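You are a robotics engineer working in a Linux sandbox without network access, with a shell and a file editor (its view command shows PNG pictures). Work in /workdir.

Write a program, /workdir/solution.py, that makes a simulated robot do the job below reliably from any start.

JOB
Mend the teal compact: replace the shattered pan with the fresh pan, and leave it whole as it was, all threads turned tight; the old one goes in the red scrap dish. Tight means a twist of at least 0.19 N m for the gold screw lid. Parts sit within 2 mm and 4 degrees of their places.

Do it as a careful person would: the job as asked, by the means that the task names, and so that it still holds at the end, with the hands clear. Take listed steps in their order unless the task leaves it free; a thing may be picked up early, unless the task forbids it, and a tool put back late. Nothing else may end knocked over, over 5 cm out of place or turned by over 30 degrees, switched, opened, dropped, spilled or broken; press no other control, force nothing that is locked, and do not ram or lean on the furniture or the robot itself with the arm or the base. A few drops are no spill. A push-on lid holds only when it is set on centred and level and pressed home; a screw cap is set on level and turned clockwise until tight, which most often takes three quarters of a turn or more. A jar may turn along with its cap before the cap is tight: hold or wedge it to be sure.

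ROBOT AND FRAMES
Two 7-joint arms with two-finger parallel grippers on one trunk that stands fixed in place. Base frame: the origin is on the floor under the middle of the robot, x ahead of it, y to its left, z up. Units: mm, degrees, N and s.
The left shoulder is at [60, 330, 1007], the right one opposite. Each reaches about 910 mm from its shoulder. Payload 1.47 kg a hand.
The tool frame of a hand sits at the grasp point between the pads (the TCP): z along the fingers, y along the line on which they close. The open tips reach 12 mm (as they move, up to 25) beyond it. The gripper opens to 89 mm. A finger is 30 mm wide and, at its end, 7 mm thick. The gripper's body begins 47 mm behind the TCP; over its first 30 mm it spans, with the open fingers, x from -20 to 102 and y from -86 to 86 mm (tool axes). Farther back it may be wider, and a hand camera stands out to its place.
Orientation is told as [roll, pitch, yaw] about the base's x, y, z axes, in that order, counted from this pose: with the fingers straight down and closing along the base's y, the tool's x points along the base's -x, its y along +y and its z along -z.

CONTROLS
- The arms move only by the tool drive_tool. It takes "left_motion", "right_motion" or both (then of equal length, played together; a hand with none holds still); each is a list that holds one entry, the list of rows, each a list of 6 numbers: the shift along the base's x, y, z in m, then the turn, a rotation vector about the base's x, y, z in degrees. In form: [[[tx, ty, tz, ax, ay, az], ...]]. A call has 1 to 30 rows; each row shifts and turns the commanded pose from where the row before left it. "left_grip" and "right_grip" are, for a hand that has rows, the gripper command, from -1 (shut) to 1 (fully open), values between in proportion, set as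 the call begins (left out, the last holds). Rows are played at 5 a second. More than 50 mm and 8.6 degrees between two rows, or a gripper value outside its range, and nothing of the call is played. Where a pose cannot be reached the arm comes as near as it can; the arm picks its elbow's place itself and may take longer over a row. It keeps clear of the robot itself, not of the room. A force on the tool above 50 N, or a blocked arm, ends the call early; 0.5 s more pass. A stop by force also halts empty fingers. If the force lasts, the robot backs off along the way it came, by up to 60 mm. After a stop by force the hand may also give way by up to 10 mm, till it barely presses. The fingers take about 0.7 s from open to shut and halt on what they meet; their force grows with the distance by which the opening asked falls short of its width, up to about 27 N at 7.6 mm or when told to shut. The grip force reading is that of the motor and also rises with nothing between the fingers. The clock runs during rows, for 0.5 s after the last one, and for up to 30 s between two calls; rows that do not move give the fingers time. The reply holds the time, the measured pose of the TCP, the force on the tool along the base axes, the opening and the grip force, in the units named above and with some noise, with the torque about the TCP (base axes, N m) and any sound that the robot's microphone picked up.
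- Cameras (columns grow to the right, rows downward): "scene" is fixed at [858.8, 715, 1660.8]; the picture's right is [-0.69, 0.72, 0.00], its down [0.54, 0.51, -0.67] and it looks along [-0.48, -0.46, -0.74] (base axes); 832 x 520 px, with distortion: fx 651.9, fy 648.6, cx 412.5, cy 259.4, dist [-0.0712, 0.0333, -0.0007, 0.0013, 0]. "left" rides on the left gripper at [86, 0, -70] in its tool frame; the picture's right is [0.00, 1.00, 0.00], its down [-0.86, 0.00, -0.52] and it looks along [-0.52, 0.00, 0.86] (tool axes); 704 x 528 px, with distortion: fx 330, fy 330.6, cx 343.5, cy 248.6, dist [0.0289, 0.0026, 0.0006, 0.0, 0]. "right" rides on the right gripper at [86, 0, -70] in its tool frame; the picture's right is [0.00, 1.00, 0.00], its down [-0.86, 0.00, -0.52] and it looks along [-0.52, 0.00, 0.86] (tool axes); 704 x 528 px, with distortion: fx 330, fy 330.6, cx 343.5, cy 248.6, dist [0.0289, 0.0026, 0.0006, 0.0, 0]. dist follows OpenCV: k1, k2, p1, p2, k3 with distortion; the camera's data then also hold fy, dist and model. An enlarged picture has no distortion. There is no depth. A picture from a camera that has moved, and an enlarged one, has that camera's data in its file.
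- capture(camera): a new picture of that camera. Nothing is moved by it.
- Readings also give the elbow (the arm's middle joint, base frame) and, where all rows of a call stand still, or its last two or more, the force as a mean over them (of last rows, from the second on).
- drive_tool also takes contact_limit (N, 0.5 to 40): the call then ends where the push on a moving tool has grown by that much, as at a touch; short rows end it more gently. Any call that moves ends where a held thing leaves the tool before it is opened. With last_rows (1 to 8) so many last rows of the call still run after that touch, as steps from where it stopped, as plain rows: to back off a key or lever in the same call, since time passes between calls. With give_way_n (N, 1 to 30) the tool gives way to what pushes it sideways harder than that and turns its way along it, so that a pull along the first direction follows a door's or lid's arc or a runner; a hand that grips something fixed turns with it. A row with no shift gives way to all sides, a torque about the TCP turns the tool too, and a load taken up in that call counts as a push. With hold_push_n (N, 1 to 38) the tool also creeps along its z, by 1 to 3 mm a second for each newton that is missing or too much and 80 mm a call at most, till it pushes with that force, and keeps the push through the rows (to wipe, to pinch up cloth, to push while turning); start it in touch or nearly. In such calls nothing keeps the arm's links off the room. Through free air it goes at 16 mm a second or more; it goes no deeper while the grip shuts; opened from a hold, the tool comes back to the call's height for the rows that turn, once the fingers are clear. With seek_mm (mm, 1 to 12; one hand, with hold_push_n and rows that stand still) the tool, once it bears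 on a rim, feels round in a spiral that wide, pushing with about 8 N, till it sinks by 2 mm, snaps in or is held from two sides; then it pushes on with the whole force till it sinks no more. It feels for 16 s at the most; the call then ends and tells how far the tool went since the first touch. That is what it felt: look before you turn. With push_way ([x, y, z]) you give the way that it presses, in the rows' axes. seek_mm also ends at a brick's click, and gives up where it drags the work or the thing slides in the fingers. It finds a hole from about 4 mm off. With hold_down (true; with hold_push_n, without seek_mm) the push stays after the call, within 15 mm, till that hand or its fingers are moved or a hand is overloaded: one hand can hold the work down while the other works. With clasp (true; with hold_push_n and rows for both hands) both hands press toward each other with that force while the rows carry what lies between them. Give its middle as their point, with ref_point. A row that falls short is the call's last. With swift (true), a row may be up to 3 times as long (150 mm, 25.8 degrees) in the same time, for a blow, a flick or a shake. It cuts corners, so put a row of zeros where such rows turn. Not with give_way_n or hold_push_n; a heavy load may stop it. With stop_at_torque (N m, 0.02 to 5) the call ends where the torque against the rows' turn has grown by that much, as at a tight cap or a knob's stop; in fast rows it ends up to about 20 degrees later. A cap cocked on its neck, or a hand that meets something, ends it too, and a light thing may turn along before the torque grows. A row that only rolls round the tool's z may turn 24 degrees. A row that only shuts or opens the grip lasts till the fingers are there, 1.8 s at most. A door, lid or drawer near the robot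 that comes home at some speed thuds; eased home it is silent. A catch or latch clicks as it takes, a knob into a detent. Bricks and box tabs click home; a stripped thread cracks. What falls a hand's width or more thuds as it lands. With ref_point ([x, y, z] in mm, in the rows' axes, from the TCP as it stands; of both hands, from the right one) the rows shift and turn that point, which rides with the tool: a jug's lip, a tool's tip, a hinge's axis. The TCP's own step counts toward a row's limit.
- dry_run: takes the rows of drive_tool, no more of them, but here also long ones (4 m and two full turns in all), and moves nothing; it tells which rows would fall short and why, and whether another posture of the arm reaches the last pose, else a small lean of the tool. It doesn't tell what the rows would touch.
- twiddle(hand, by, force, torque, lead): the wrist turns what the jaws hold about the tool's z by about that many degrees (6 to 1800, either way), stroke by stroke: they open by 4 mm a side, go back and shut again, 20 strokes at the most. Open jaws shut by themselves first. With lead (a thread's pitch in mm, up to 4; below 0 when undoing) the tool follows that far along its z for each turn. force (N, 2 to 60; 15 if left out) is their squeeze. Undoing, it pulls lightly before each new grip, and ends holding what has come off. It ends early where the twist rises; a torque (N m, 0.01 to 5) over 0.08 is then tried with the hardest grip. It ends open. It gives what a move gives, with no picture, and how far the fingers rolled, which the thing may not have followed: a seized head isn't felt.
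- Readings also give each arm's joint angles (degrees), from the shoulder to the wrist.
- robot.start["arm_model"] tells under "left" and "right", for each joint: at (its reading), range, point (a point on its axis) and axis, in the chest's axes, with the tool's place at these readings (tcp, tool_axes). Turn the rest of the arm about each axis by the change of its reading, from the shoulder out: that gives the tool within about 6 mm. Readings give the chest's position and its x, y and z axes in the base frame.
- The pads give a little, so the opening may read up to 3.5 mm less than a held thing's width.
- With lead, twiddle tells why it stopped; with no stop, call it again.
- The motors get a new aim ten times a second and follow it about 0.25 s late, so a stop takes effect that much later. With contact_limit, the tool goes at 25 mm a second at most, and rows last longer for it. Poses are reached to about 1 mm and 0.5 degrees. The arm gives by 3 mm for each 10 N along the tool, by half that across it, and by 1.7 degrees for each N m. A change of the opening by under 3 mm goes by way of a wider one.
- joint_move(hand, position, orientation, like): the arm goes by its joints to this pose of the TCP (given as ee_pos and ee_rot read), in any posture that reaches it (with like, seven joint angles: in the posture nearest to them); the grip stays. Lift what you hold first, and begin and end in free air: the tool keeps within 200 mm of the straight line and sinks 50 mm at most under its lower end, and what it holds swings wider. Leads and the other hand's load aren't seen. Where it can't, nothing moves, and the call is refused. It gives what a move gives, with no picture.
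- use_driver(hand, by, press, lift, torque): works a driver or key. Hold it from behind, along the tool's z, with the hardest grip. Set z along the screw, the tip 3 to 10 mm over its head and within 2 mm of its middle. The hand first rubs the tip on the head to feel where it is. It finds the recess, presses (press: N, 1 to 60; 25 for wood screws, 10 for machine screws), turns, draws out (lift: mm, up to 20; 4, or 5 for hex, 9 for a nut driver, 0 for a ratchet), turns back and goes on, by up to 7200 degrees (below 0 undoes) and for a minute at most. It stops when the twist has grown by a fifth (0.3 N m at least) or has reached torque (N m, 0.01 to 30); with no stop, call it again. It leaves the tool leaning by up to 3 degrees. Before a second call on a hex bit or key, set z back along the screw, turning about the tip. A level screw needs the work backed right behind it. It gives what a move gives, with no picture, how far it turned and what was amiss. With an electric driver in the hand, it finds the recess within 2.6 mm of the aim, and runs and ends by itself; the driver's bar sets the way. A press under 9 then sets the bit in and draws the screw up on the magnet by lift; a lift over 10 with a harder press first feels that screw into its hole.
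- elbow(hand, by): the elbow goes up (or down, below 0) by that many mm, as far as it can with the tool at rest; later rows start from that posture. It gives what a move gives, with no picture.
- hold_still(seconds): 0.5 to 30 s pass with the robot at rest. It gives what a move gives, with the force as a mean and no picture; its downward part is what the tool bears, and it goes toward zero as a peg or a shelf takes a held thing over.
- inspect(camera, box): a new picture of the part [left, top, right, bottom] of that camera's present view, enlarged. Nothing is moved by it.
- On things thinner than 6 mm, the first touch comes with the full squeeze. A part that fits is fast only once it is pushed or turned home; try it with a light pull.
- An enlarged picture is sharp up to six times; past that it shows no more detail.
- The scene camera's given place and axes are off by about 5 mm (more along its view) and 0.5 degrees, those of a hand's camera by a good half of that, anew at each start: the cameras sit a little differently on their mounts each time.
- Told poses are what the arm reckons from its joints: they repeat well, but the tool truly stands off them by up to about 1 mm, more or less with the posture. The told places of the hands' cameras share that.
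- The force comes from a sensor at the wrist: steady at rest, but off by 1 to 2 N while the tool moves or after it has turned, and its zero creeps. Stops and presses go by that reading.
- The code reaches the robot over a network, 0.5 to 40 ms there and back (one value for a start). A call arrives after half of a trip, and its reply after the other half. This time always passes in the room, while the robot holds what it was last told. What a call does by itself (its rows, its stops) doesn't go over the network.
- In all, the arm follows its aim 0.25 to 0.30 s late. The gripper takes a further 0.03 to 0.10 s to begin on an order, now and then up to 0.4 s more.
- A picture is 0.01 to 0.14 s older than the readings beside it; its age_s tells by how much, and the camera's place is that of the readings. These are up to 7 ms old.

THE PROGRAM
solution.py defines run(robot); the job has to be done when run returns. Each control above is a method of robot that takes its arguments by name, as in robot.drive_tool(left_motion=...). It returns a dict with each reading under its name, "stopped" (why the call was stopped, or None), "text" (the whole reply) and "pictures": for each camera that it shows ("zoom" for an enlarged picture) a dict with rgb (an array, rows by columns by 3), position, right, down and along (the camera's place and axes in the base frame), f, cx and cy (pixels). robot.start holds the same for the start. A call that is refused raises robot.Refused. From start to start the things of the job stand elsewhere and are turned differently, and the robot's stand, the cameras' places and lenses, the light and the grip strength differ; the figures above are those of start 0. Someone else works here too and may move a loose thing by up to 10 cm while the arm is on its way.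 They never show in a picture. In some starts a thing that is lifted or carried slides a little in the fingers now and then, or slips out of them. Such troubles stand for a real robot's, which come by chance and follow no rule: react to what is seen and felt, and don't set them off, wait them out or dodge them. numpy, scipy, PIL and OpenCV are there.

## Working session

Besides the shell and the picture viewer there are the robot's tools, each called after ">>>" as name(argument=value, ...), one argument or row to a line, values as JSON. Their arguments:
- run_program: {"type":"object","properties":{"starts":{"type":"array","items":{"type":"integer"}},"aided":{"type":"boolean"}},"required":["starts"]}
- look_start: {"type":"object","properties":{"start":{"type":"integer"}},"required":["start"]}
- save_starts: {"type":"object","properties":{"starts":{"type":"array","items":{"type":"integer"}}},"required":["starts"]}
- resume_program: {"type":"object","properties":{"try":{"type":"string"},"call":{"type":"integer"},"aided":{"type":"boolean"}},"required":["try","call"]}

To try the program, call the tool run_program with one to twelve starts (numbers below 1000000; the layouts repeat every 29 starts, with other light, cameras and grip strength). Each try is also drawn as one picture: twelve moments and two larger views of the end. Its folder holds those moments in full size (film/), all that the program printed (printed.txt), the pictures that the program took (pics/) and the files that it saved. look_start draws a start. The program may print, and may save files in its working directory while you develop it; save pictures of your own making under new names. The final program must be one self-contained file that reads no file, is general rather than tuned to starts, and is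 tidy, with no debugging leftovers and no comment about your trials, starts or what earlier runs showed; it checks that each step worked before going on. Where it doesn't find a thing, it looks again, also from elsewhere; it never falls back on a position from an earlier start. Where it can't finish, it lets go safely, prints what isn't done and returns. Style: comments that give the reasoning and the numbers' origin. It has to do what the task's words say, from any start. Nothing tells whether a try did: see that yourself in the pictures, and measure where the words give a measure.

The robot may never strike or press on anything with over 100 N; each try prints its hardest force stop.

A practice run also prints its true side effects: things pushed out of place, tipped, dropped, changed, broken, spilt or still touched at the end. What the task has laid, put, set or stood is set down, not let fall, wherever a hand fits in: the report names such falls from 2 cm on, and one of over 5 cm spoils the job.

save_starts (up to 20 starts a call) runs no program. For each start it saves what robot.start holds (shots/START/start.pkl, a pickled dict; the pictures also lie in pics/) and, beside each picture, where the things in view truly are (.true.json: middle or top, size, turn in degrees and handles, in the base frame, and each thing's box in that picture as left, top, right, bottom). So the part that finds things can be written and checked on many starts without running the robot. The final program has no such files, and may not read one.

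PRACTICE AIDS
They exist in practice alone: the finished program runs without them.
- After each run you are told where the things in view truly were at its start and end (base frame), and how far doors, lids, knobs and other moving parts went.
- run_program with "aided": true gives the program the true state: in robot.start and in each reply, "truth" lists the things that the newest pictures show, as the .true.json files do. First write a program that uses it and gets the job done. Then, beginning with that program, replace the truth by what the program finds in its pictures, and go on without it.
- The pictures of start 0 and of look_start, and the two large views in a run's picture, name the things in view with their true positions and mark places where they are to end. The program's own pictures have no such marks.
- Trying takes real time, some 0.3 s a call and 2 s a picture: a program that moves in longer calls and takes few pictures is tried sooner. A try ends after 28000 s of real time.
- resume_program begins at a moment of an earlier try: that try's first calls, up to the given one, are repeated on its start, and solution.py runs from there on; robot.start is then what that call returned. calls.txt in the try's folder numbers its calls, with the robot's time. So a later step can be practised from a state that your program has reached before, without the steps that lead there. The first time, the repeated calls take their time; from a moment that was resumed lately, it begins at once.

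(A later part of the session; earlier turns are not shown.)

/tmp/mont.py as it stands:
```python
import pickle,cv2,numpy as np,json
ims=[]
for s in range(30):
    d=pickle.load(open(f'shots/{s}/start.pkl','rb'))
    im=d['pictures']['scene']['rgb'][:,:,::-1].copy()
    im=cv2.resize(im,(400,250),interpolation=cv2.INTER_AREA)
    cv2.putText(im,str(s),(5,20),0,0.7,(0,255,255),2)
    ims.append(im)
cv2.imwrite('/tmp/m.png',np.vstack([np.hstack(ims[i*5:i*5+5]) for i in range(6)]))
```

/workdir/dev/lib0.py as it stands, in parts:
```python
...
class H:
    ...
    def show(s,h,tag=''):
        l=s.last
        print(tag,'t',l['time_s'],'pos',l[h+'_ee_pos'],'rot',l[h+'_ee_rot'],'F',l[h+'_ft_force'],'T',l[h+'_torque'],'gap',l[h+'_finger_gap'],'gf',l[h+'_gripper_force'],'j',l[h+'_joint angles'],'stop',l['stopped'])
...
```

```bash
cd /workdir; cat > dev/ev.py <<'E'
import sys,pickle,numpy as np
from scipy.spatial.transform import Rotation as Rot
np.set_printoptions(suppress=True,precision=1)
for d in sys.argv[1:]:
    L=pickle.load(open(d+'/log.pkl','rb')); out=[]
    for r in L:
        t=r['tag']
        n='gold screw lid' if t.startswith('lid') else 'shattered pan' if t.startswith('old') else 'fresh pan' if t.startswith('fresh') else None
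        if n and t not in('lid_on','lid','old','fresh') and not t.endswith('left'):
            T=r['truth'][n]; o=Rot.from_euler('xyz',r['rot'],degrees=True).inv().apply(np.array(T['centre'])-r['pos'])
            out.append(f"{t}{o}t{T['tilt']}")
    print(d,' '.join(out))
E
python3 dev/ev.py runs/013_*; grep -l -E "MOVED|LOST|AGAIN" runs/013*/printed.txt; grep -h -o -E "\[\"?'[a-z][^]]*\]$" runs/013*/printed.txt | cut -c1-40 | sed 's/[0-9]//g' | sort | uniq -c
```

```text
runs/013_start2 lid_on_grip[  0.1   0.5 -19. ]t0 lid_held[ -0.3  -0.2 -19.9]t0 lid_park[ -0.6   0.5 -19.9]t0 old_grip[  0.1   0.9 -22.8]t0 old_held[  0.4   0.9 -22.9]t0 old_put[  0.1   0.4 -22.4]t0 fresh_grip[ -0.4   0.2 -22.8]t1 fresh_held[ -0.4   0.1 -22.6]t1 fresh_put[ -0.5  -0.1 -23. ]t0 lid_grip[  0.   -0.7 -17.7]t0 lid_held[ -0.2  -0.7 -19.4]t0 lid_over[  0.1  -0.  -19.9]t0 lid_set[  0.2   0.2 -20.3]t0
runs/013_start3 lid_on_grip[ -0.1   1.4 -18.1]t0 lid_held[ -1.4   0.1 -18.7]t0 lid_park[ -0.4  -0.5 -18.5]t0 old_grip[  0.2  -0.9 -23.2]t0 old_held[  0.1  -1.3 -23.6]t0 old_put[ -0.5  -0.8 -23.2]t0 fresh_grip[ -0.2  -0.6 -22.6]t2 fresh_held[  0.2  -0.2 -23.1]t2 fresh_put[  0.1  -1.  -23.5]t2 lid_grip[  0.7  -0.5 -17.1]t0 lid_held[  1.   -0.6 -17.4]t0 lid_over[  0.6  -0.5 -16.9]t0 lid_set[  0.9  -0.2 -17.5]t0
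runs/013_start5 lid_on_grip[ -0.5   0.  -18.7]t0 lid_held[ -0.2   0.2 -19.6]t0 lid_park[ -1.4  -0.1 -19.4]t0 old_grip[ -0.5  -0.8 -23.1]t1 old_held[ -0.7  -1.1 -22.8]t1 old_put[ -0.8  -1.1 -23. ]t1 fresh_grip[ -0.3   0.1 -23.1]t0 fresh_held[ -0.4   0.  -23. ]t0 fresh_put[ -0.8   0.7 -22.4]t0 lid_grip[  0.1   0.7 -18.1]t0 lid_held[  0.4  -0.1 -18.2]t0 lid_over[  0.   -0.  -17.8]t0 lid_set[  0.4   0.4 -17.4]t0
runs/013_start6 lid_on_grip[  0.7  -0.4 -18.1]t0 lid_held[ -1.    0.8 -18. ]t0 lid_park[ -0.8  -1.5 -21.6]t1 old_grip[ -0.   -0.9 -22.8]t0 old_held[  0.2  -0.4 -23.2]t0 old_put[ -0.3  -1.1 -23. ]t0 fresh_grip[ -0.1  -0.6 -21.6]t3 fresh_held[ -0.1  -1.6 -21.8]t3 fresh_put[ -0.9  -0.2 -21.6]t3 lid_grip[  0.7   0.6 -17.8]t0 lid_held[  0.4   1.  -17.7]t0 lid_over[  0.8   1.1 -18. ]t0 lid_set[  1.1   0.7 -17.7]t0
runs/013_start7 lid_on_grip[ -0.    0.2 -18.8]t0 lid_held[ -0.3  -0.4 -18.8]t0 lid_park[ -0.1  -0.6 -19.1]t0 old_grip[ -0.2  -0.2 -23.2]t1 old_held[ -0.3  -0.2 -23. ]t1 old_put[ -0.6   0.5 -23.4]t1 fresh_grip[ -0.4   0.3 -23.9]t0 fresh_held[ -0.1  -0.6 -24. ]t0 fresh_put[ -0.2   0.6 -23.8]t0 lid_grip[ -0.3   0.1 -17.6]t0 lid_held[ -0.5   0.3 -17.6]t0 lid_over[ -0.4  -0.2 -17.6]t0 lid_set[ -0.3  -0.  -18.2]t0
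runs/013_start8 lid_on_grip[  0.7   0.1 -17.9]t0 lid_held[  0.9  -1.  -18.3]t1 lid_park[  1.3   0.6 -18.4]t1 old_grip[ -0.5   0.2 -23.2]t0 old_held[  0.3   0.7 -23.1]t0 old_put[ -0.4   0.2 -22.7]t0 fresh_grip[  0.3   0.5 -23.2]t1 fresh_held[  0.2   0.1 -23. ]t1 fresh_put[ -0.3   0.3 -23.1]t1 lid_grip[  0.5  -0.4 -17.8]t0 lid_held[  0.4  -0.7 -17.4]t0 lid_over[  0.7  -0.1 -17.6]t0 lid_set[  0.6  -0.4 -18.4]t0
      3 ['stopped in row  (left hand): the for
      9 ['stopped in row  (left hand): the forc
      3 ['stopped in row  (left hand): the tor
      3 ['stopped in row  (right hand): the fo
      9 ['stopped in row  (right hand): the for
      3 ['stopped in row  (right hand): the to
```

```bash
cd /workdir && ls -la . dev runs && cat dev/aided1.py
```

```text
.:
total 40
drwxr-xr-x  7 agent agent 4096 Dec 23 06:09 .
drwxr-xr-x 22 root  root  4096 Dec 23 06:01 ..
drwxr-xr-x  2 agent agent 4096 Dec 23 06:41 dev
drwxr-xr-x  2 agent agent 4096 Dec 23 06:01 pics
drwxr-xr-x 19 agent agent 4096 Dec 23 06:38 runs
drwxr-xr-x 37 agent agent 4096 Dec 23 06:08 shots
-rw-r--r--  1 agent agent 8801 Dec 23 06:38 solution.py
drwxr-xr-x  3 agent agent 4096 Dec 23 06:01 start0

dev:
total 32
drwxr-xr-x 2 agent agent 4096 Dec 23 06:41 .
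drwxr-xr-x 7 agent agent 4096 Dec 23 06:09 ..
-rw-r--r-- 1 agent agent 8801 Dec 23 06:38 aided1.py
-rw-r--r-- 1 agent agent  660 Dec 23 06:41 ev.py
-rw-r--r-- 1 agent agent 1236 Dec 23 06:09 lib0.py
-rw-r--r-- 1 agent agent  710 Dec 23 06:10 mont.py

runs:
total 76
drwxr-xr-x 19 agent agent 4096 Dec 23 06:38 .
drwxr-xr-x  7 agent agent 4096 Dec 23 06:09 ..
drwxr-xr-x  3 agent agent 4096 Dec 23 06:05 002_start1
drwxr-xr-x  4 agent agent 4096 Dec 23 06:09 004_start0
drwxr-xr-x  4 agent agent 4096 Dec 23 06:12 005_start4
drwxr-xr-x  4 agent agent 4096 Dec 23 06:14 006_start4
drwxr-xr-x  4 agent agent 4096 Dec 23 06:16 007_start4
drwxr-xr-x  4 agent agent 4096 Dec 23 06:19 008_start4
drwxr-xr-x  4 agent agent 4096 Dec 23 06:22 009_start4
drwxr-xr-x  4 agent agent 4096 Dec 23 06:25 010_start4
drwxr-xr-x  4 agent agent 4096 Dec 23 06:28 011_start4
drwxr-xr-x  4 agent agent 4096 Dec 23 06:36 012_start0
drwxr-xr-x  4 agent agent 4096 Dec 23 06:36 012_start1
drwxr-xr-x  4 agent agent 4096 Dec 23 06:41 013_start2
drwxr-xr-x  4 agent agent 4096 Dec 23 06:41 013_start3
drwxr-xr-x  4 agent agent 4096 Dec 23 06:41 013_start5
drwxr-xr-x  4 agent agent 4096 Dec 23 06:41 013_start6
drwxr-xr-x  4 agent agent 4096 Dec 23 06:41 013_start7
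drwxr-xr-x  4 agent agent 4096 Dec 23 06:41 013_start8
import numpy as np, cv2, pickle, math
from scipy.spatial.transform import Rotation as Rot
np.set_printoptions(suppress=True,precision=1)
SH={'left':np.array([60,330,1007.]),'right':np.array([60,-330,1007.])}
STILL=[0]*6
def tip(gap): return float(np.interp(gap,[0,18,36,45,51,58,67,76,89],[24.3,25.1,24.3,23.6,22.9,21.2,19.4,17,12.2]))
def G(gap): return gap/44.5-1
NAMES=['gold screw lid','shattered pan','fresh pan','teal compact','red scrap dish','small work board']
class Bot:
    def __init__(s,robot):
        s.r=robot; s.last=robot.start; s.T={}; s.log=[]; s.upd(robot.start,'start'); s.n=0
    def upd(s,r,tag):
        ch=[]
        for t in r.get('truth',[]):
            if t['name'] in NAMES:
                o=s.T.get(t['name'])
                if o is None or np.abs(np.array(o['centre'])-t['centre']).max()>0 or o['tilt']!=t['tilt']: ch.append(f"{t['name'].split()[-2][:5]} {t['centre']} y{t['yaw']} t{t['tilt']}")
                s.T[t['name']]=t
        return ch
    def call(s,name,side=None,**kw):
        r=getattr(s.r,name)(**kw)
        if 'time_s' in r and 'left_ee_pos' in r: s.last=r
        ch=s.upd(r,name); s.n+=1
        if side:
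            l=s.last
            extra=[x for x in r['text'].split('\n') if not x.startswith(('left_','right_','time_s','chest','left joints','right joints'))]
            print(s.n,name[:5],side[0],l['time_s'],l[side+'_ee_pos'],l[side+'_ee_rot'],'F',l[side+'_ft_force'],'T',l[side+'_torque'][2],'gap',l[side+'_finger_gap'],'j',np.round(l[side+'_joint angles']).astype(int),ch,[e[:110] for e in extra])
        elif ch: print(s.n,name,ch)
        return r
    def c(s,n): return np.array(s.T[n]['centre'],float)
class Arm:
    def __init__(s,bot,side):
        s.b=bot; s.side=side; s.sh=SH[side]; s.sync()
    def rd(s,k): return s.b.last[s.side+'_'+k]
    @property
    def pos(s): return np.array(s.rd('ee_pos'),float)
    def az(s,p): return math.degrees(math.atan2(p[1]-s.sh[1],p[0]-s.sh[0]))
    def sync(s):
        s.aim=s.pos; r,p,y=s.rd('ee_rot'); a=s.az(s.aim); s.yaw=a+(y-a)%360; s.R=Rot.from_euler('xyz',[r,p,y],degrees=True); s.lean=p
    def rows(s,rows,gap=None,**kw):
        a={s.side+'_motion':[[list(map(float,r)) for r in rows]]}
        if gap is not None: a[s.side+'_grip']=float(np.clip(G(gap),-1,1))
        return s.b.call('drive_tool',s.side,**a,**kw)
    def go(s,p,yaw=None,lean=None,gap=None,step=30,**kw):
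        yaw=s.yaw if yaw is None else yaw; lean=s.lean if lean is None else lean
        d=np.array(p,float)-s.aim
        n=int(max(1,np.ceil(np.linalg.norm(d)/step),np.ceil(np.hypot(yaw-s.yaw,lean-s.lean)/8)))
        rows=[];R=s.R
        for i in range(1,n+1):
            Rn=Rot.from_euler('xyz',[0,s.lean+(lean-s.lean)*i/n,s.yaw+(yaw-s.yaw)*i/n],degrees=True)
            rows.append(list(d/n/1000)+list((Rn*R.inv()).as_rotvec(degrees=True))); R=Rn
        for k in range(0,n,30):
            r=s.rows(rows[k:k+30],gap,**kw)
            if r['stopped']: break
        s.aim=np.array(p,float); s.yaw=yaw; s.lean=lean; s.R=R
        if r['stopped'] or np.linalg.norm(s.pos-s.aim)>3: s.sync()
        return r['stopped']
    def turn(s,by,dz=0,rate=12,**kw):
        n=int(np.ceil(abs(by)/rate))
        r=s.rows([[0,0,dz/n/1000,0,0,by/n]]*n,**kw)
        s.aim=s.aim+[0,0,dz]; s.yaw+=by; s.R=Rot.from_euler('z',by,degrees=True)*s.R
        if r['stopped'] or 'hold_push_n' in kw: s.sync()
        return r['stopped']
    def grip(s,gap): s.rows([STILL],gap); return s.rd('finger_gap')
    def need_lean(s,p):
        r=np.hypot(*(np.array(p)-s.sh)[:2])
        for l in range(0,40):
            a=math.radians(l)
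            if np.hypot(r-247*math.sin(a)-76*math.cos(a),p[2]+247*math.cos(a)-76*math.sin(a)-1007)<641: return l
        return 99
    def home(s,first=False):
        p=s.sh+[400,0,30]
        if first:
            r=s.b.call('joint_move',s.side,hand=s.side,position=list(map(float,p)),orientation=[0,0,180],like=[0,0,0,100,0,80,0]); s.sync()
        else:
            s.go([s.aim[0],s.aim[1],s.aim[2]+40]); s.go(p,180,0,step=45)
    def snap(s,tag,target=None,zoom=2):
        r=s.b.call('capture',camera=s.side); P=r['pictures'][s.side]
        rec=dict(tag=tag,side=s.side,pos=s.pos,rot=s.rd('ee_rot'),gap=s.rd('finger_gap'),truth=dict(s.b.T),wide=P)
        if target is not None:
            v=np.array(target)-P['position']; u=P['cx']+P['f']*(v@P['right'])/(v@P['along']); w=P['cy']+P['f']*(v@P['down'])/(v@P['along'])
            u=np.clip(u,352/zoom,704-352/zoom); w=np.clip(w,264/zoom,528-264/zoom)
            r=s.b.call('inspect',camera=s.side,box=[int(u-352/zoom),int(w-264/zoom),int(u+352/zoom),int(w+264/zoom)])
            rec['zoom']=r['pictures']['zoom']
        for k in ('wide','zoom'):
            if k in rec: rec[k]=dict(rec[k]); rec[k]['rgb']=cv2.imencode('.png',rec[k]['rgb'])[1]
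        s.b.log.append(rec)
def run(robot):
    b=Bot(robot)
    try: job(b)
    finally: pickle.dump(b.log,open('log.pkl','wb'))
def job(b):
    A={k:Arm(b,k) for k in SH}
    for a in A.values(): a.home(True)
    c=b.c('teal compact'); Z=768
    cur=[None]
    def use(a):
        if cur[0] is not a and cur[0] is not None: cur[0].home()
        cur[0]=a; return a
    a=use(min(A.values(),key=lambda a:np.linalg.norm(a.sh[:2]-c[:2])))
    az=a.az(c)
    a.go([c[0]-60,c[1],960],az+180,0,step=45); a.snap('over')
    c=b.c('teal compact')
    a.go([c[0],c[1],840],az+270); a.snap('lid_on',c+[0,0,15])
    a.turn(-180,rate=20); c=b.c('teal compact'); a.snap('lid_on',c+[0,0,15])
    c=b.c('gold screw lid')
    a.go([c[0],c[1],840],az+70,gap=70)
    a.go([c[0],c[1],804],step=10,contact_limit=5)
    for k in range(2):
        a.grip(0)
        if k==0: a.snap('lid_on_grip',c+[0,0,5])
        a.go(a.aim-[0,0,1.2]); a.turn(220,dz=1.5 if k==0 else 1.0)
        if k==0:
            a.grip(70); a.turn(-220,dz=1.2,rate=20)
    a.go(a.aim+[0,0,18],step=6); a.snap('lid_held',a.pos-[0,0,12])
    park=np.array([c[0]-85,c[1],0])
    def put(a,p,z,gap,tag):
        a.go([p[0],p[1],a.aim[2]]); a.snap(tag,a.pos-[0,0,20])
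        a.go([p[0],p[1],z+5],step=10); a.go([p[0],p[1],z-8],step=1,contact_limit=2)
        a.grip(gap); a.go(a.aim+[0,0,35]); a.snap(tag+'_left',a.pos-[0,0,55])
    a.go(a.aim,az+180)
    put(a,park,792,70,'lid_park')
    def pick(a,name,w,up,yaw,lean,tag):
        for t in range(4):
            p=b.c(name); off=Rot.from_euler('xyz',[0,lean,yaw],degrees=True).apply([0,0,1.])
            g=np.array([p[0],p[1],p[2]+up])+off*tip(w)
            a.go(np.array([g[0],g[1],max(a.aim[2],g[2]+35)]),yaw,lean,gap=w+14); a.go(g+[0,0,35]); a.snap(tag,p)
            if np.linalg.norm(b.c(name)-p)>2: print('MOVED'); continue
            a.go(g,step=10,contact_limit=5)
            gap=a.grip(0); a.snap(tag+'_grip',p)
            a.go([g[0],g[1],825],step=8); a.snap(tag+'_held',a.pos-[0,0,20])
            if abs(a.rd('finger_gap')-w)<3: return g-p
            print('LOST')
    def choose(p,q):
        return min(A.values(),key=lambda a:(max(a.need_lean([p[0],p[1],840]),a.need_lean([q[0],q[1],840])),a is not cur[0]))
    for name,dest,up,tag in [('shattered pan','red scrap dish',-0.5,'old'),('fresh pan','teal compact',-0.5,'fresh')]:
        for t in range(3):
            p,q=b.c(name),b.c(dest); a=use(choose(p,q)); lean=max(a.need_lean([p[0],p[1],840]),a.need_lean([q[0],q[1],840]))
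            print('--',name,a.side,lean)
            yaw=a.az((p+q)/2)+180
            if a.aim[2]>900: a.go([q[0]-40,q[1],880],yaw,lean,step=45)
            if tag=='fresh':
                a.go([q[0],q[1],840],yaw,lean,gap=70); a.snap('seat',q+[0,0,7])
            off=pick(a,name,44,up+15*math.sin(math.radians(lean)),yaw,lean,tag)
            q=b.c(dest)
            put(a,q+off,(777 if tag=='old' else 784)+off[2],58,tag+'_put')
            if np.linalg.norm((b.c(name)-b.c(dest))[:2])<(30 if tag=='old' else 2): break
            print('AGAIN')
    c=b.c('teal compact')
    a=use(choose(c,b.c('gold screw lid'))); az=a.az(c)
    if a.aim[2]>900: a.go([c[0]-40,c[1],880],az+180,0,step=45)
    for t in range(3):
        off=pick(a,'gold screw lid',57,-3.5,az+290,0,'lid')
        c=b.c('teal compact')
        a.go([c[0],c[1],a.aim[2]]); a.snap('lid_over',a.pos-[0,0,20])
        if a.rd('finger_gap')>50: break
    e=c-b.c('gold screw lid')
    a.go(a.aim+[e[0],e[1],-10]); a.go(a.aim+[0,0,-20],step=1,contact_limit=2); a.snap('lid_set',a.pos-[0,0,15])
    a.go(a.aim-[0,0,1.5]); a.turn(-220,dz=-1.5,stop_at_torque=0.15)
    a.grip(70); a.turn(220,dz=1.5,rate=20); a.grip(0); a.go(a.aim-[0,0,1.5])
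    a.turn(-180,dz=-1.2,rate=6,stop_at_torque=0.1)
    a.go(a.aim-[0,0,1])
    for i in range(20):
        a.turn(-2)
        if a.rd('torque')[2]>0.27: break
    a.grip(70); a.go(a.aim+[0,0,35]); a.snap('done',c+[0,0,15])
    a.home()
    b.call('capture',camera='scene')
```

```bash
cd /workdir && cat dev/ev.py dev/mont.py; ls shots/0 shots/0/pics; cat shots/0/pics/*scene*.true.json | head -120
```

```text
import sys,pickle,numpy as np
from scipy.spatial.transform import Rotation as Rot
np.set_printoptions(suppress=True,precision=1)
for d in sys.argv[1:]:
    L=pickle.load(open(d+'/log.pkl','rb')); out=[]
    for r in L:
        t=r['tag']
        n='gold screw lid' if t.startswith('lid') else 'shattered pan' if t.startswith('old') else 'fresh pan' if t.startswith('fresh') else None
        if n and t not in('lid_on','lid','old','fresh') and not t.endswith('left'):
            T=r['truth'][n]; o=Rot.from_euler('xyz',r['rot'],degrees=True).inv().apply(np.array(T['centre'])-r['pos'])
            out.append(f"{t}{o}t{T['tilt']}")
    print(d,' '.join(out))
import sys,cv2,numpy as np
# usage: mont.py out cols scale rot files...
out,cols,scale,rot=sys.argv[1],int(sys.argv[2]),float(sys.argv[3]),int(sys.argv[4])
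ims=[]
for f in sys.argv[5:]:
    im=cv2.imread(f)
    if rot: im=im[::-1,::-1].copy()
    im=cv2.resize(im,None,fx=scale,fy=scale,interpolation=cv2.INTER_AREA if scale<1 else cv2.INTER_CUBIC)
    cv2.putText(im,'/'.join(f.split('/')[-3:]).replace('pics/',''),(5,15),0,0.45,(0,255,255),1)
    ims.append(im)
h=max(i.shape[0] for i in ims); w=max(i.shape[1] for i in ims)
rows=(len(ims)+cols-1)//cols
M=np.zeros((rows*h,cols*w,3),np.uint8)
for k,i in enumerate(ims):
    M[k//cols*h:k//cols*h+i.shape[0],k%cols*w:k%cols*w+i.shape[1]]=i
cv2.imwrite(out,M)
shots/0:
pics
start.pkl

shots/0/pics:
000_left.json
000_left.png
000_left.true.json
000_right.json
000_right.png
000_right.true.json
000_scene.json
000_scene.png
000_scene.true.json
{"time_s": 0.0, "things": [{"name": "fresh pan", "centre": [678.0, 215.0, 780.0], "size": [44.0, 44.0, 10.0], "yaw": -90.0, "tilt": 0, "foot_top_z": [775.0, 785.0], "box": [240, 407, 271, 436]}, {"name": "gold screw lid", "centre": [678.0, 100.0, 786.0], "size": [57.0, 57.0, 14.0], "yaw": -90.0, "tilt": 0, "foot_top_z": [779.0, 793.0], "box": [192, 358, 230, 393]}, {"name": "shattered pan", "centre": [678.0, 100.0, 784.0], "size": [44.0, 44.0, 10.0], "yaw": -90.0, "tilt": 0, "foot_top_z": [779.0, 789.0], "box": [196, 362, 223, 385]}, {"name": "scrap dish", "top": [666.0, -25.0, 772.0], "size": [94.0, 104.0], "yaw": -90.0}, {"name": "red scrap dish", "centre": [666.0, -25.0, 776.0], "size": [100.0, 110.0, 16.0], "yaw": -90.0, "tilt": 0, "foot_top_z": [768.0, 784.0], "box": [134, 297, 216, 366]}, {"name": "small work board", "centre": [638.0, 100.0, 767.0], "size": [380.0, 170.0, 15.0], "yaw": -90.0, "tilt": 0, "foot_top_z": [760.0, 775.0], "box": [131, 280, 347, 477]}, {"name": "teal compact", "centre": [678.0, 100.0, 775.0], "size": [64.0, 64.0, 14.0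], "yaw": -90.0, "tilt": 0, "foot_top_z": [768.0, 782.0], "box": [185, 355, 239, 404]}]}
```

```bash
cd /workdir && python3 dev/mont.py /tmp/a.png 3 0.75 0 shots/{0,1,2,3,4,5,9,10,11}/pics/000_scene.png; ls runs/012_start0/pics | head -80
```

```text
000_left.json
000_left.png
000_right.json
000_right.png
000_scene.json
000_scene.png
005_left.json
005_left.png
008_left.json
008_left.png
009_zoom.json
009_zoom.png
011_left.json
011_left.png
012_zoom.json
012_zoom.png
017_left.json
017_left.png
018_zoom.json
018_zoom.png
028_left.json
028_left.png
029_zoom.json
029_zoom.png
032_left.json
032_left.png
033_zoom.json
033_zoom.png
039_left.json
039_left.png
040_zoom.json
040_zoom.png
044_left.json
044_left.png
045_zoom.json
045_zoom.png
048_left.json
048_left.png
049_zoom.json
049_zoom.png
052_left.json
052_left.png
053_zoom.json
053_zoom.png
055_left.json
055_left.png
056_zoom.json
056_zoom.png
062_left.json
062_left.png
063_zoom.json
063_zoom.png
065_left.json
065_left.png
066_zoom.json
066_zoom.png
070_left.json
070_left.png
071_zoom.json
071_zoom.png
075_left.json
075_left.png
076_zoom.json
076_zoom.png
078_left.json
078_left.png
079_zoom.json
079_zoom.png
081_left.json
081_left.png
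082_zoom.json
082_zoom.png
088_left.json
088_left.png
089_zoom.json
089_zoom.png
093_left.json
093_left.png
094_zoom.json
094_zoom.png
```

View /tmp/a.png

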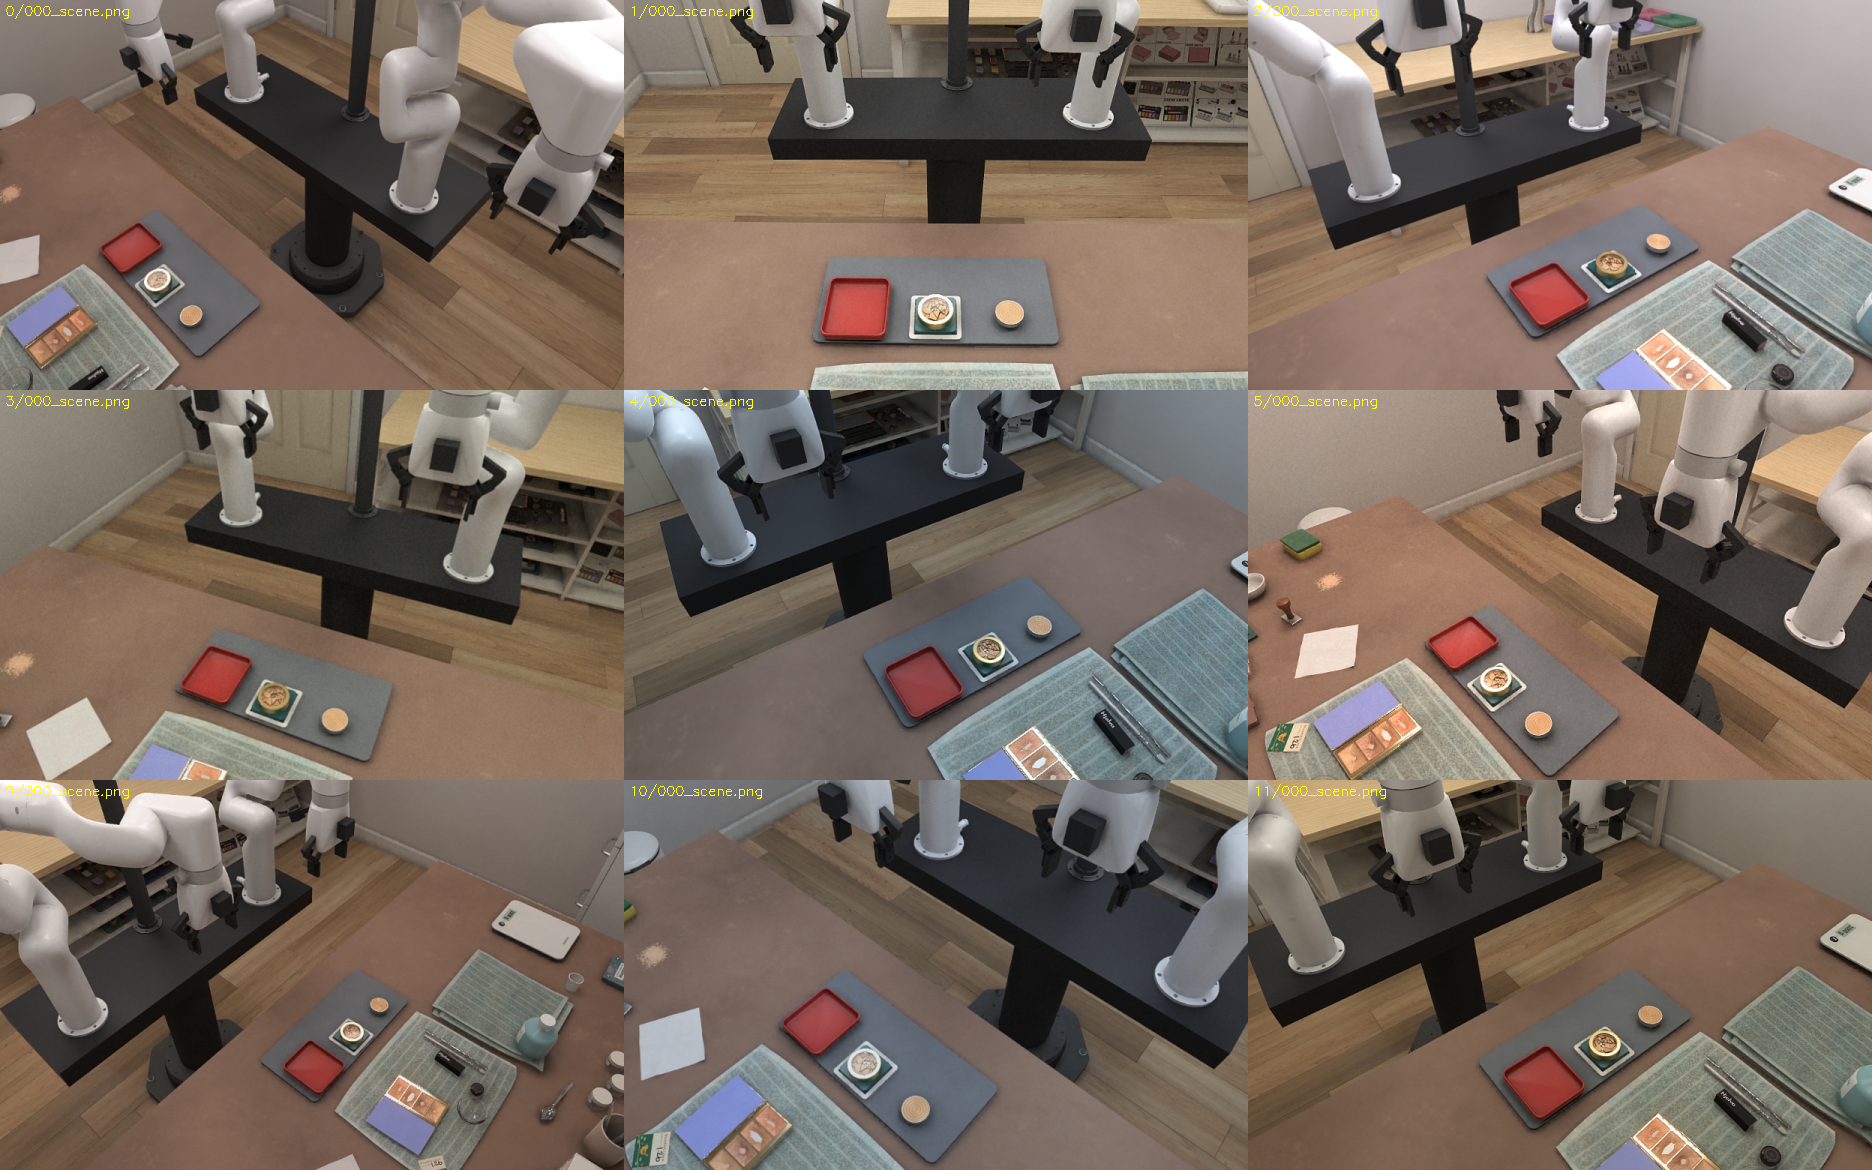

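```bash
cd /workdir && cat > dev/show.py <<'E'
import sys,pickle,cv2,numpy as np
# usage: show.py out cols scale kind tagsCSV|all rundirs
out,cols,scale,kind,tags=sys.argv[1],int(sys.argv[2]),float(sys.argv[3]),sys.argv[4],sys.argv[5]
ims=[]
for d in sys.argv[6:]:
    for r in pickle.load(open(d+'/log.pkl','rb')):
        if (tags=='all' or r['tag'] in tags.split(',')) and kind in r:
            im=cv2.imdecode(r[kind]['rgb'],1)[::-1,::-1,::-1].copy()
            im=cv2.resize(im,None,fx=scale,fy=scale,interpolation=cv2.INTER_AREA)
            cv2.putText(im,d[-6:]+' '+r['tag'],(5,15),0,0.45,(0,255,255),1); ims.append(im)
h=max(i.shape[0] for i in ims); w=max(i.shape[1] for i in ims)
M=np.zeros(((len(ims)+cols-1)//cols*h,cols*w,3),np.uint8)
for k,i in enumerate(ims): M[k//cols*h:k//cols*h+i.shape[0],k%cols*w:k%cols*w+i.shape[1]]=i
cv2.imwrite(out,M)
E
python3 dev/show.py /tmp/a.png 5 0.55 wide all runs/013_start2
```

```text
(no output)
```

View /tmp/a.png

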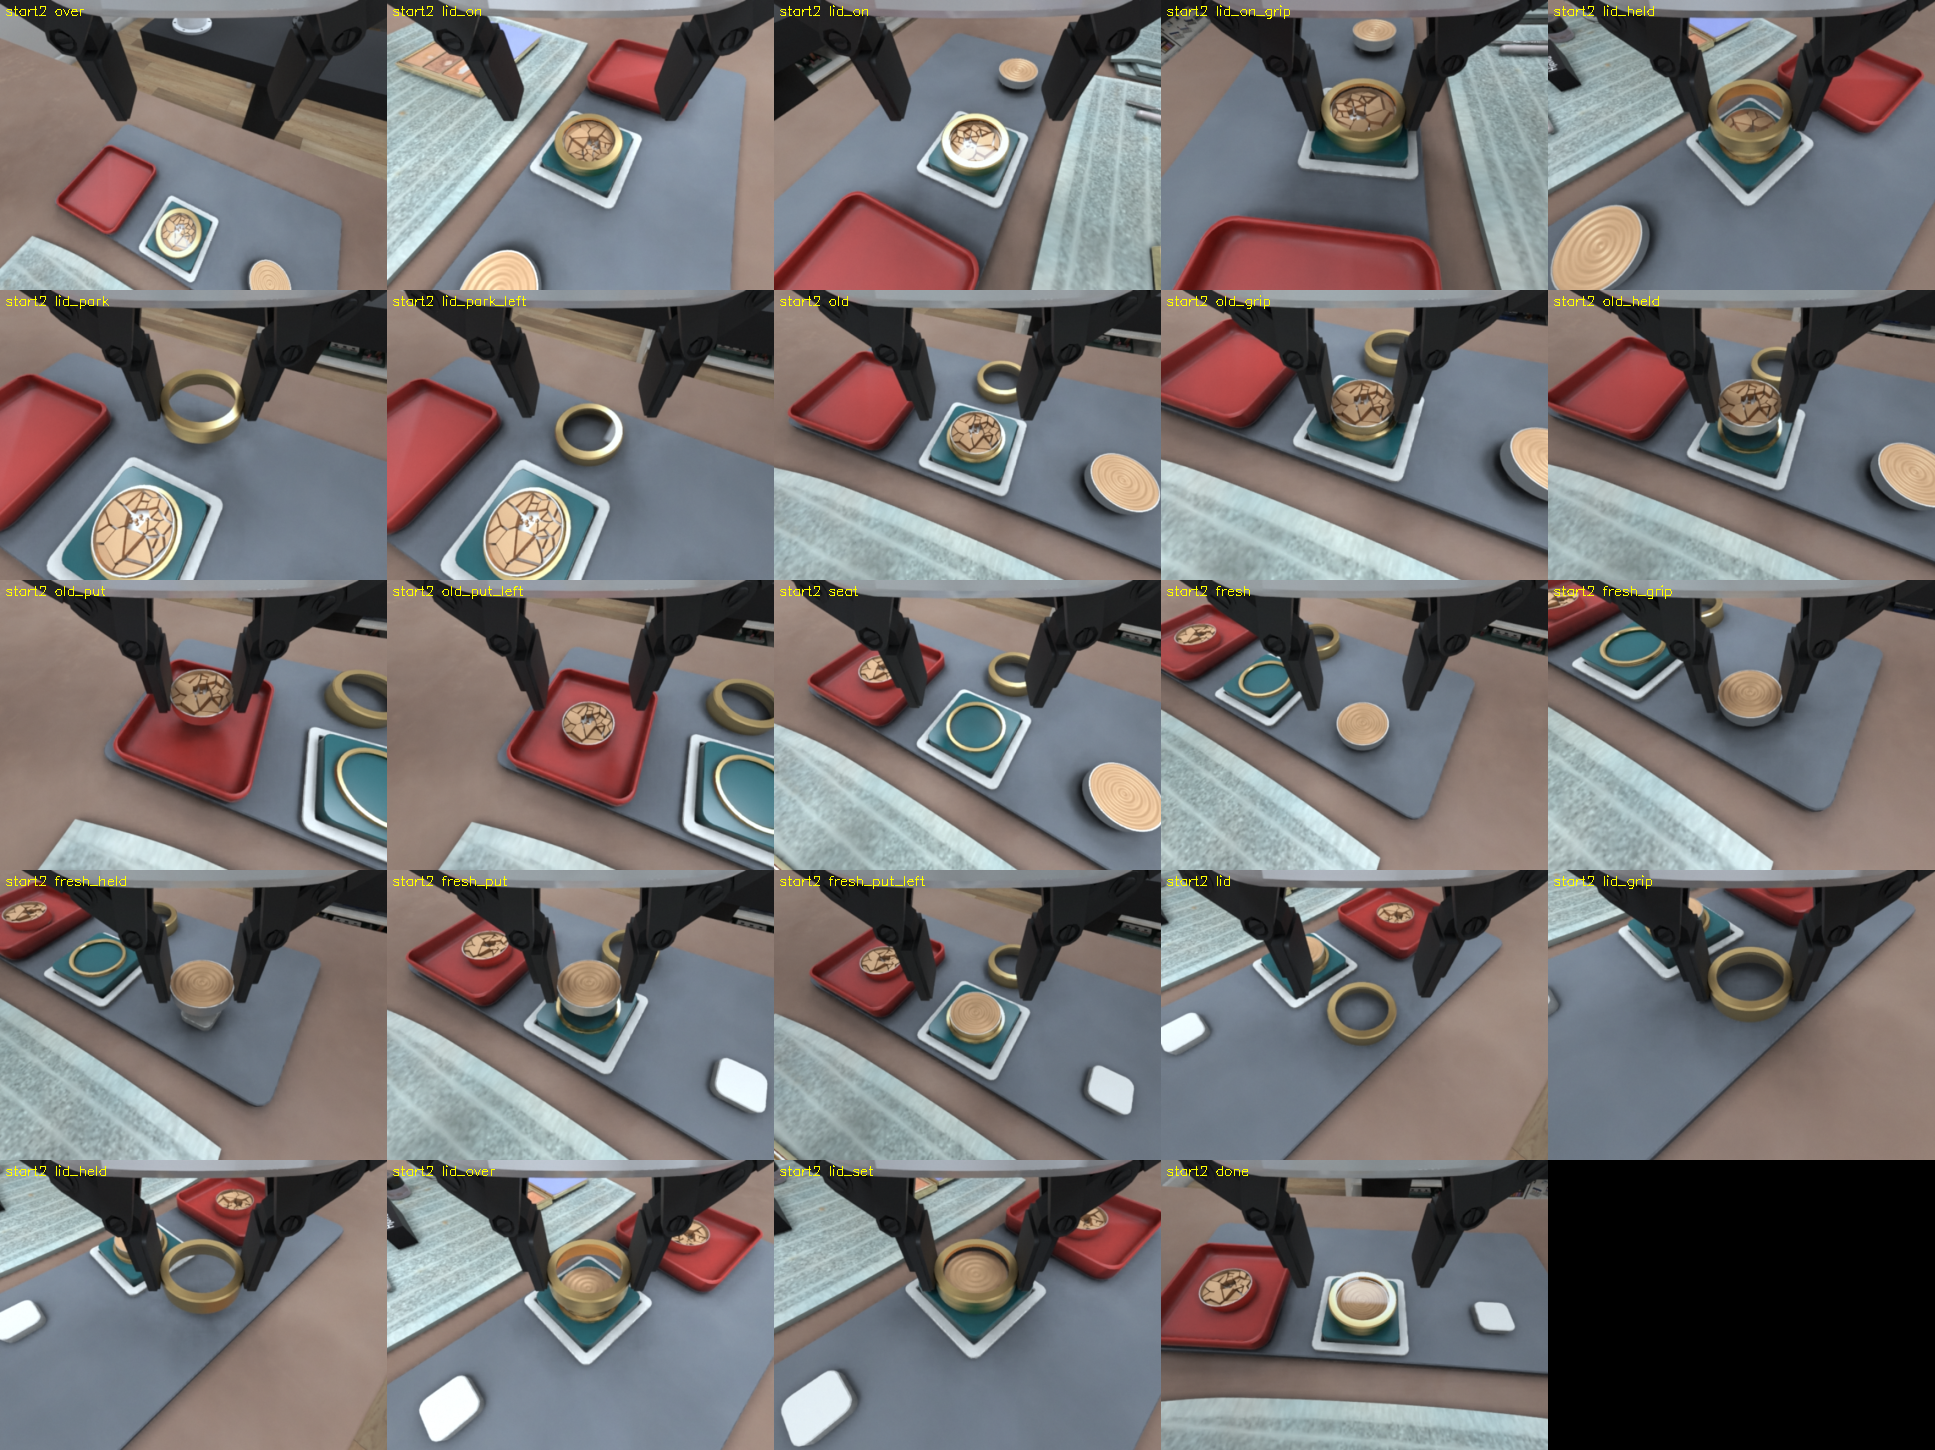

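```bash
cd /workdir && python3 - <<'E'
s=open('dev/aided1.py').read()
s=s.replace("STILL=[0]*6\n","STILL=[0]*6\nimport builtins\nLOG=[]\ndef print(*a): LOG.append(' '.join(map(str,a)))\n")
s=s.replace("finally: pickle.dump(b.log,open('log.pkl','wb'))","finally:\n        pickle.dump(b.log,open('log.pkl','wb')); open('log.txt','w').write('\\n'.join(LOG))")
open('dev/aided2.py','w').write(s); open('solution.py','w').write(s)
E
```

```text
(no output)
```

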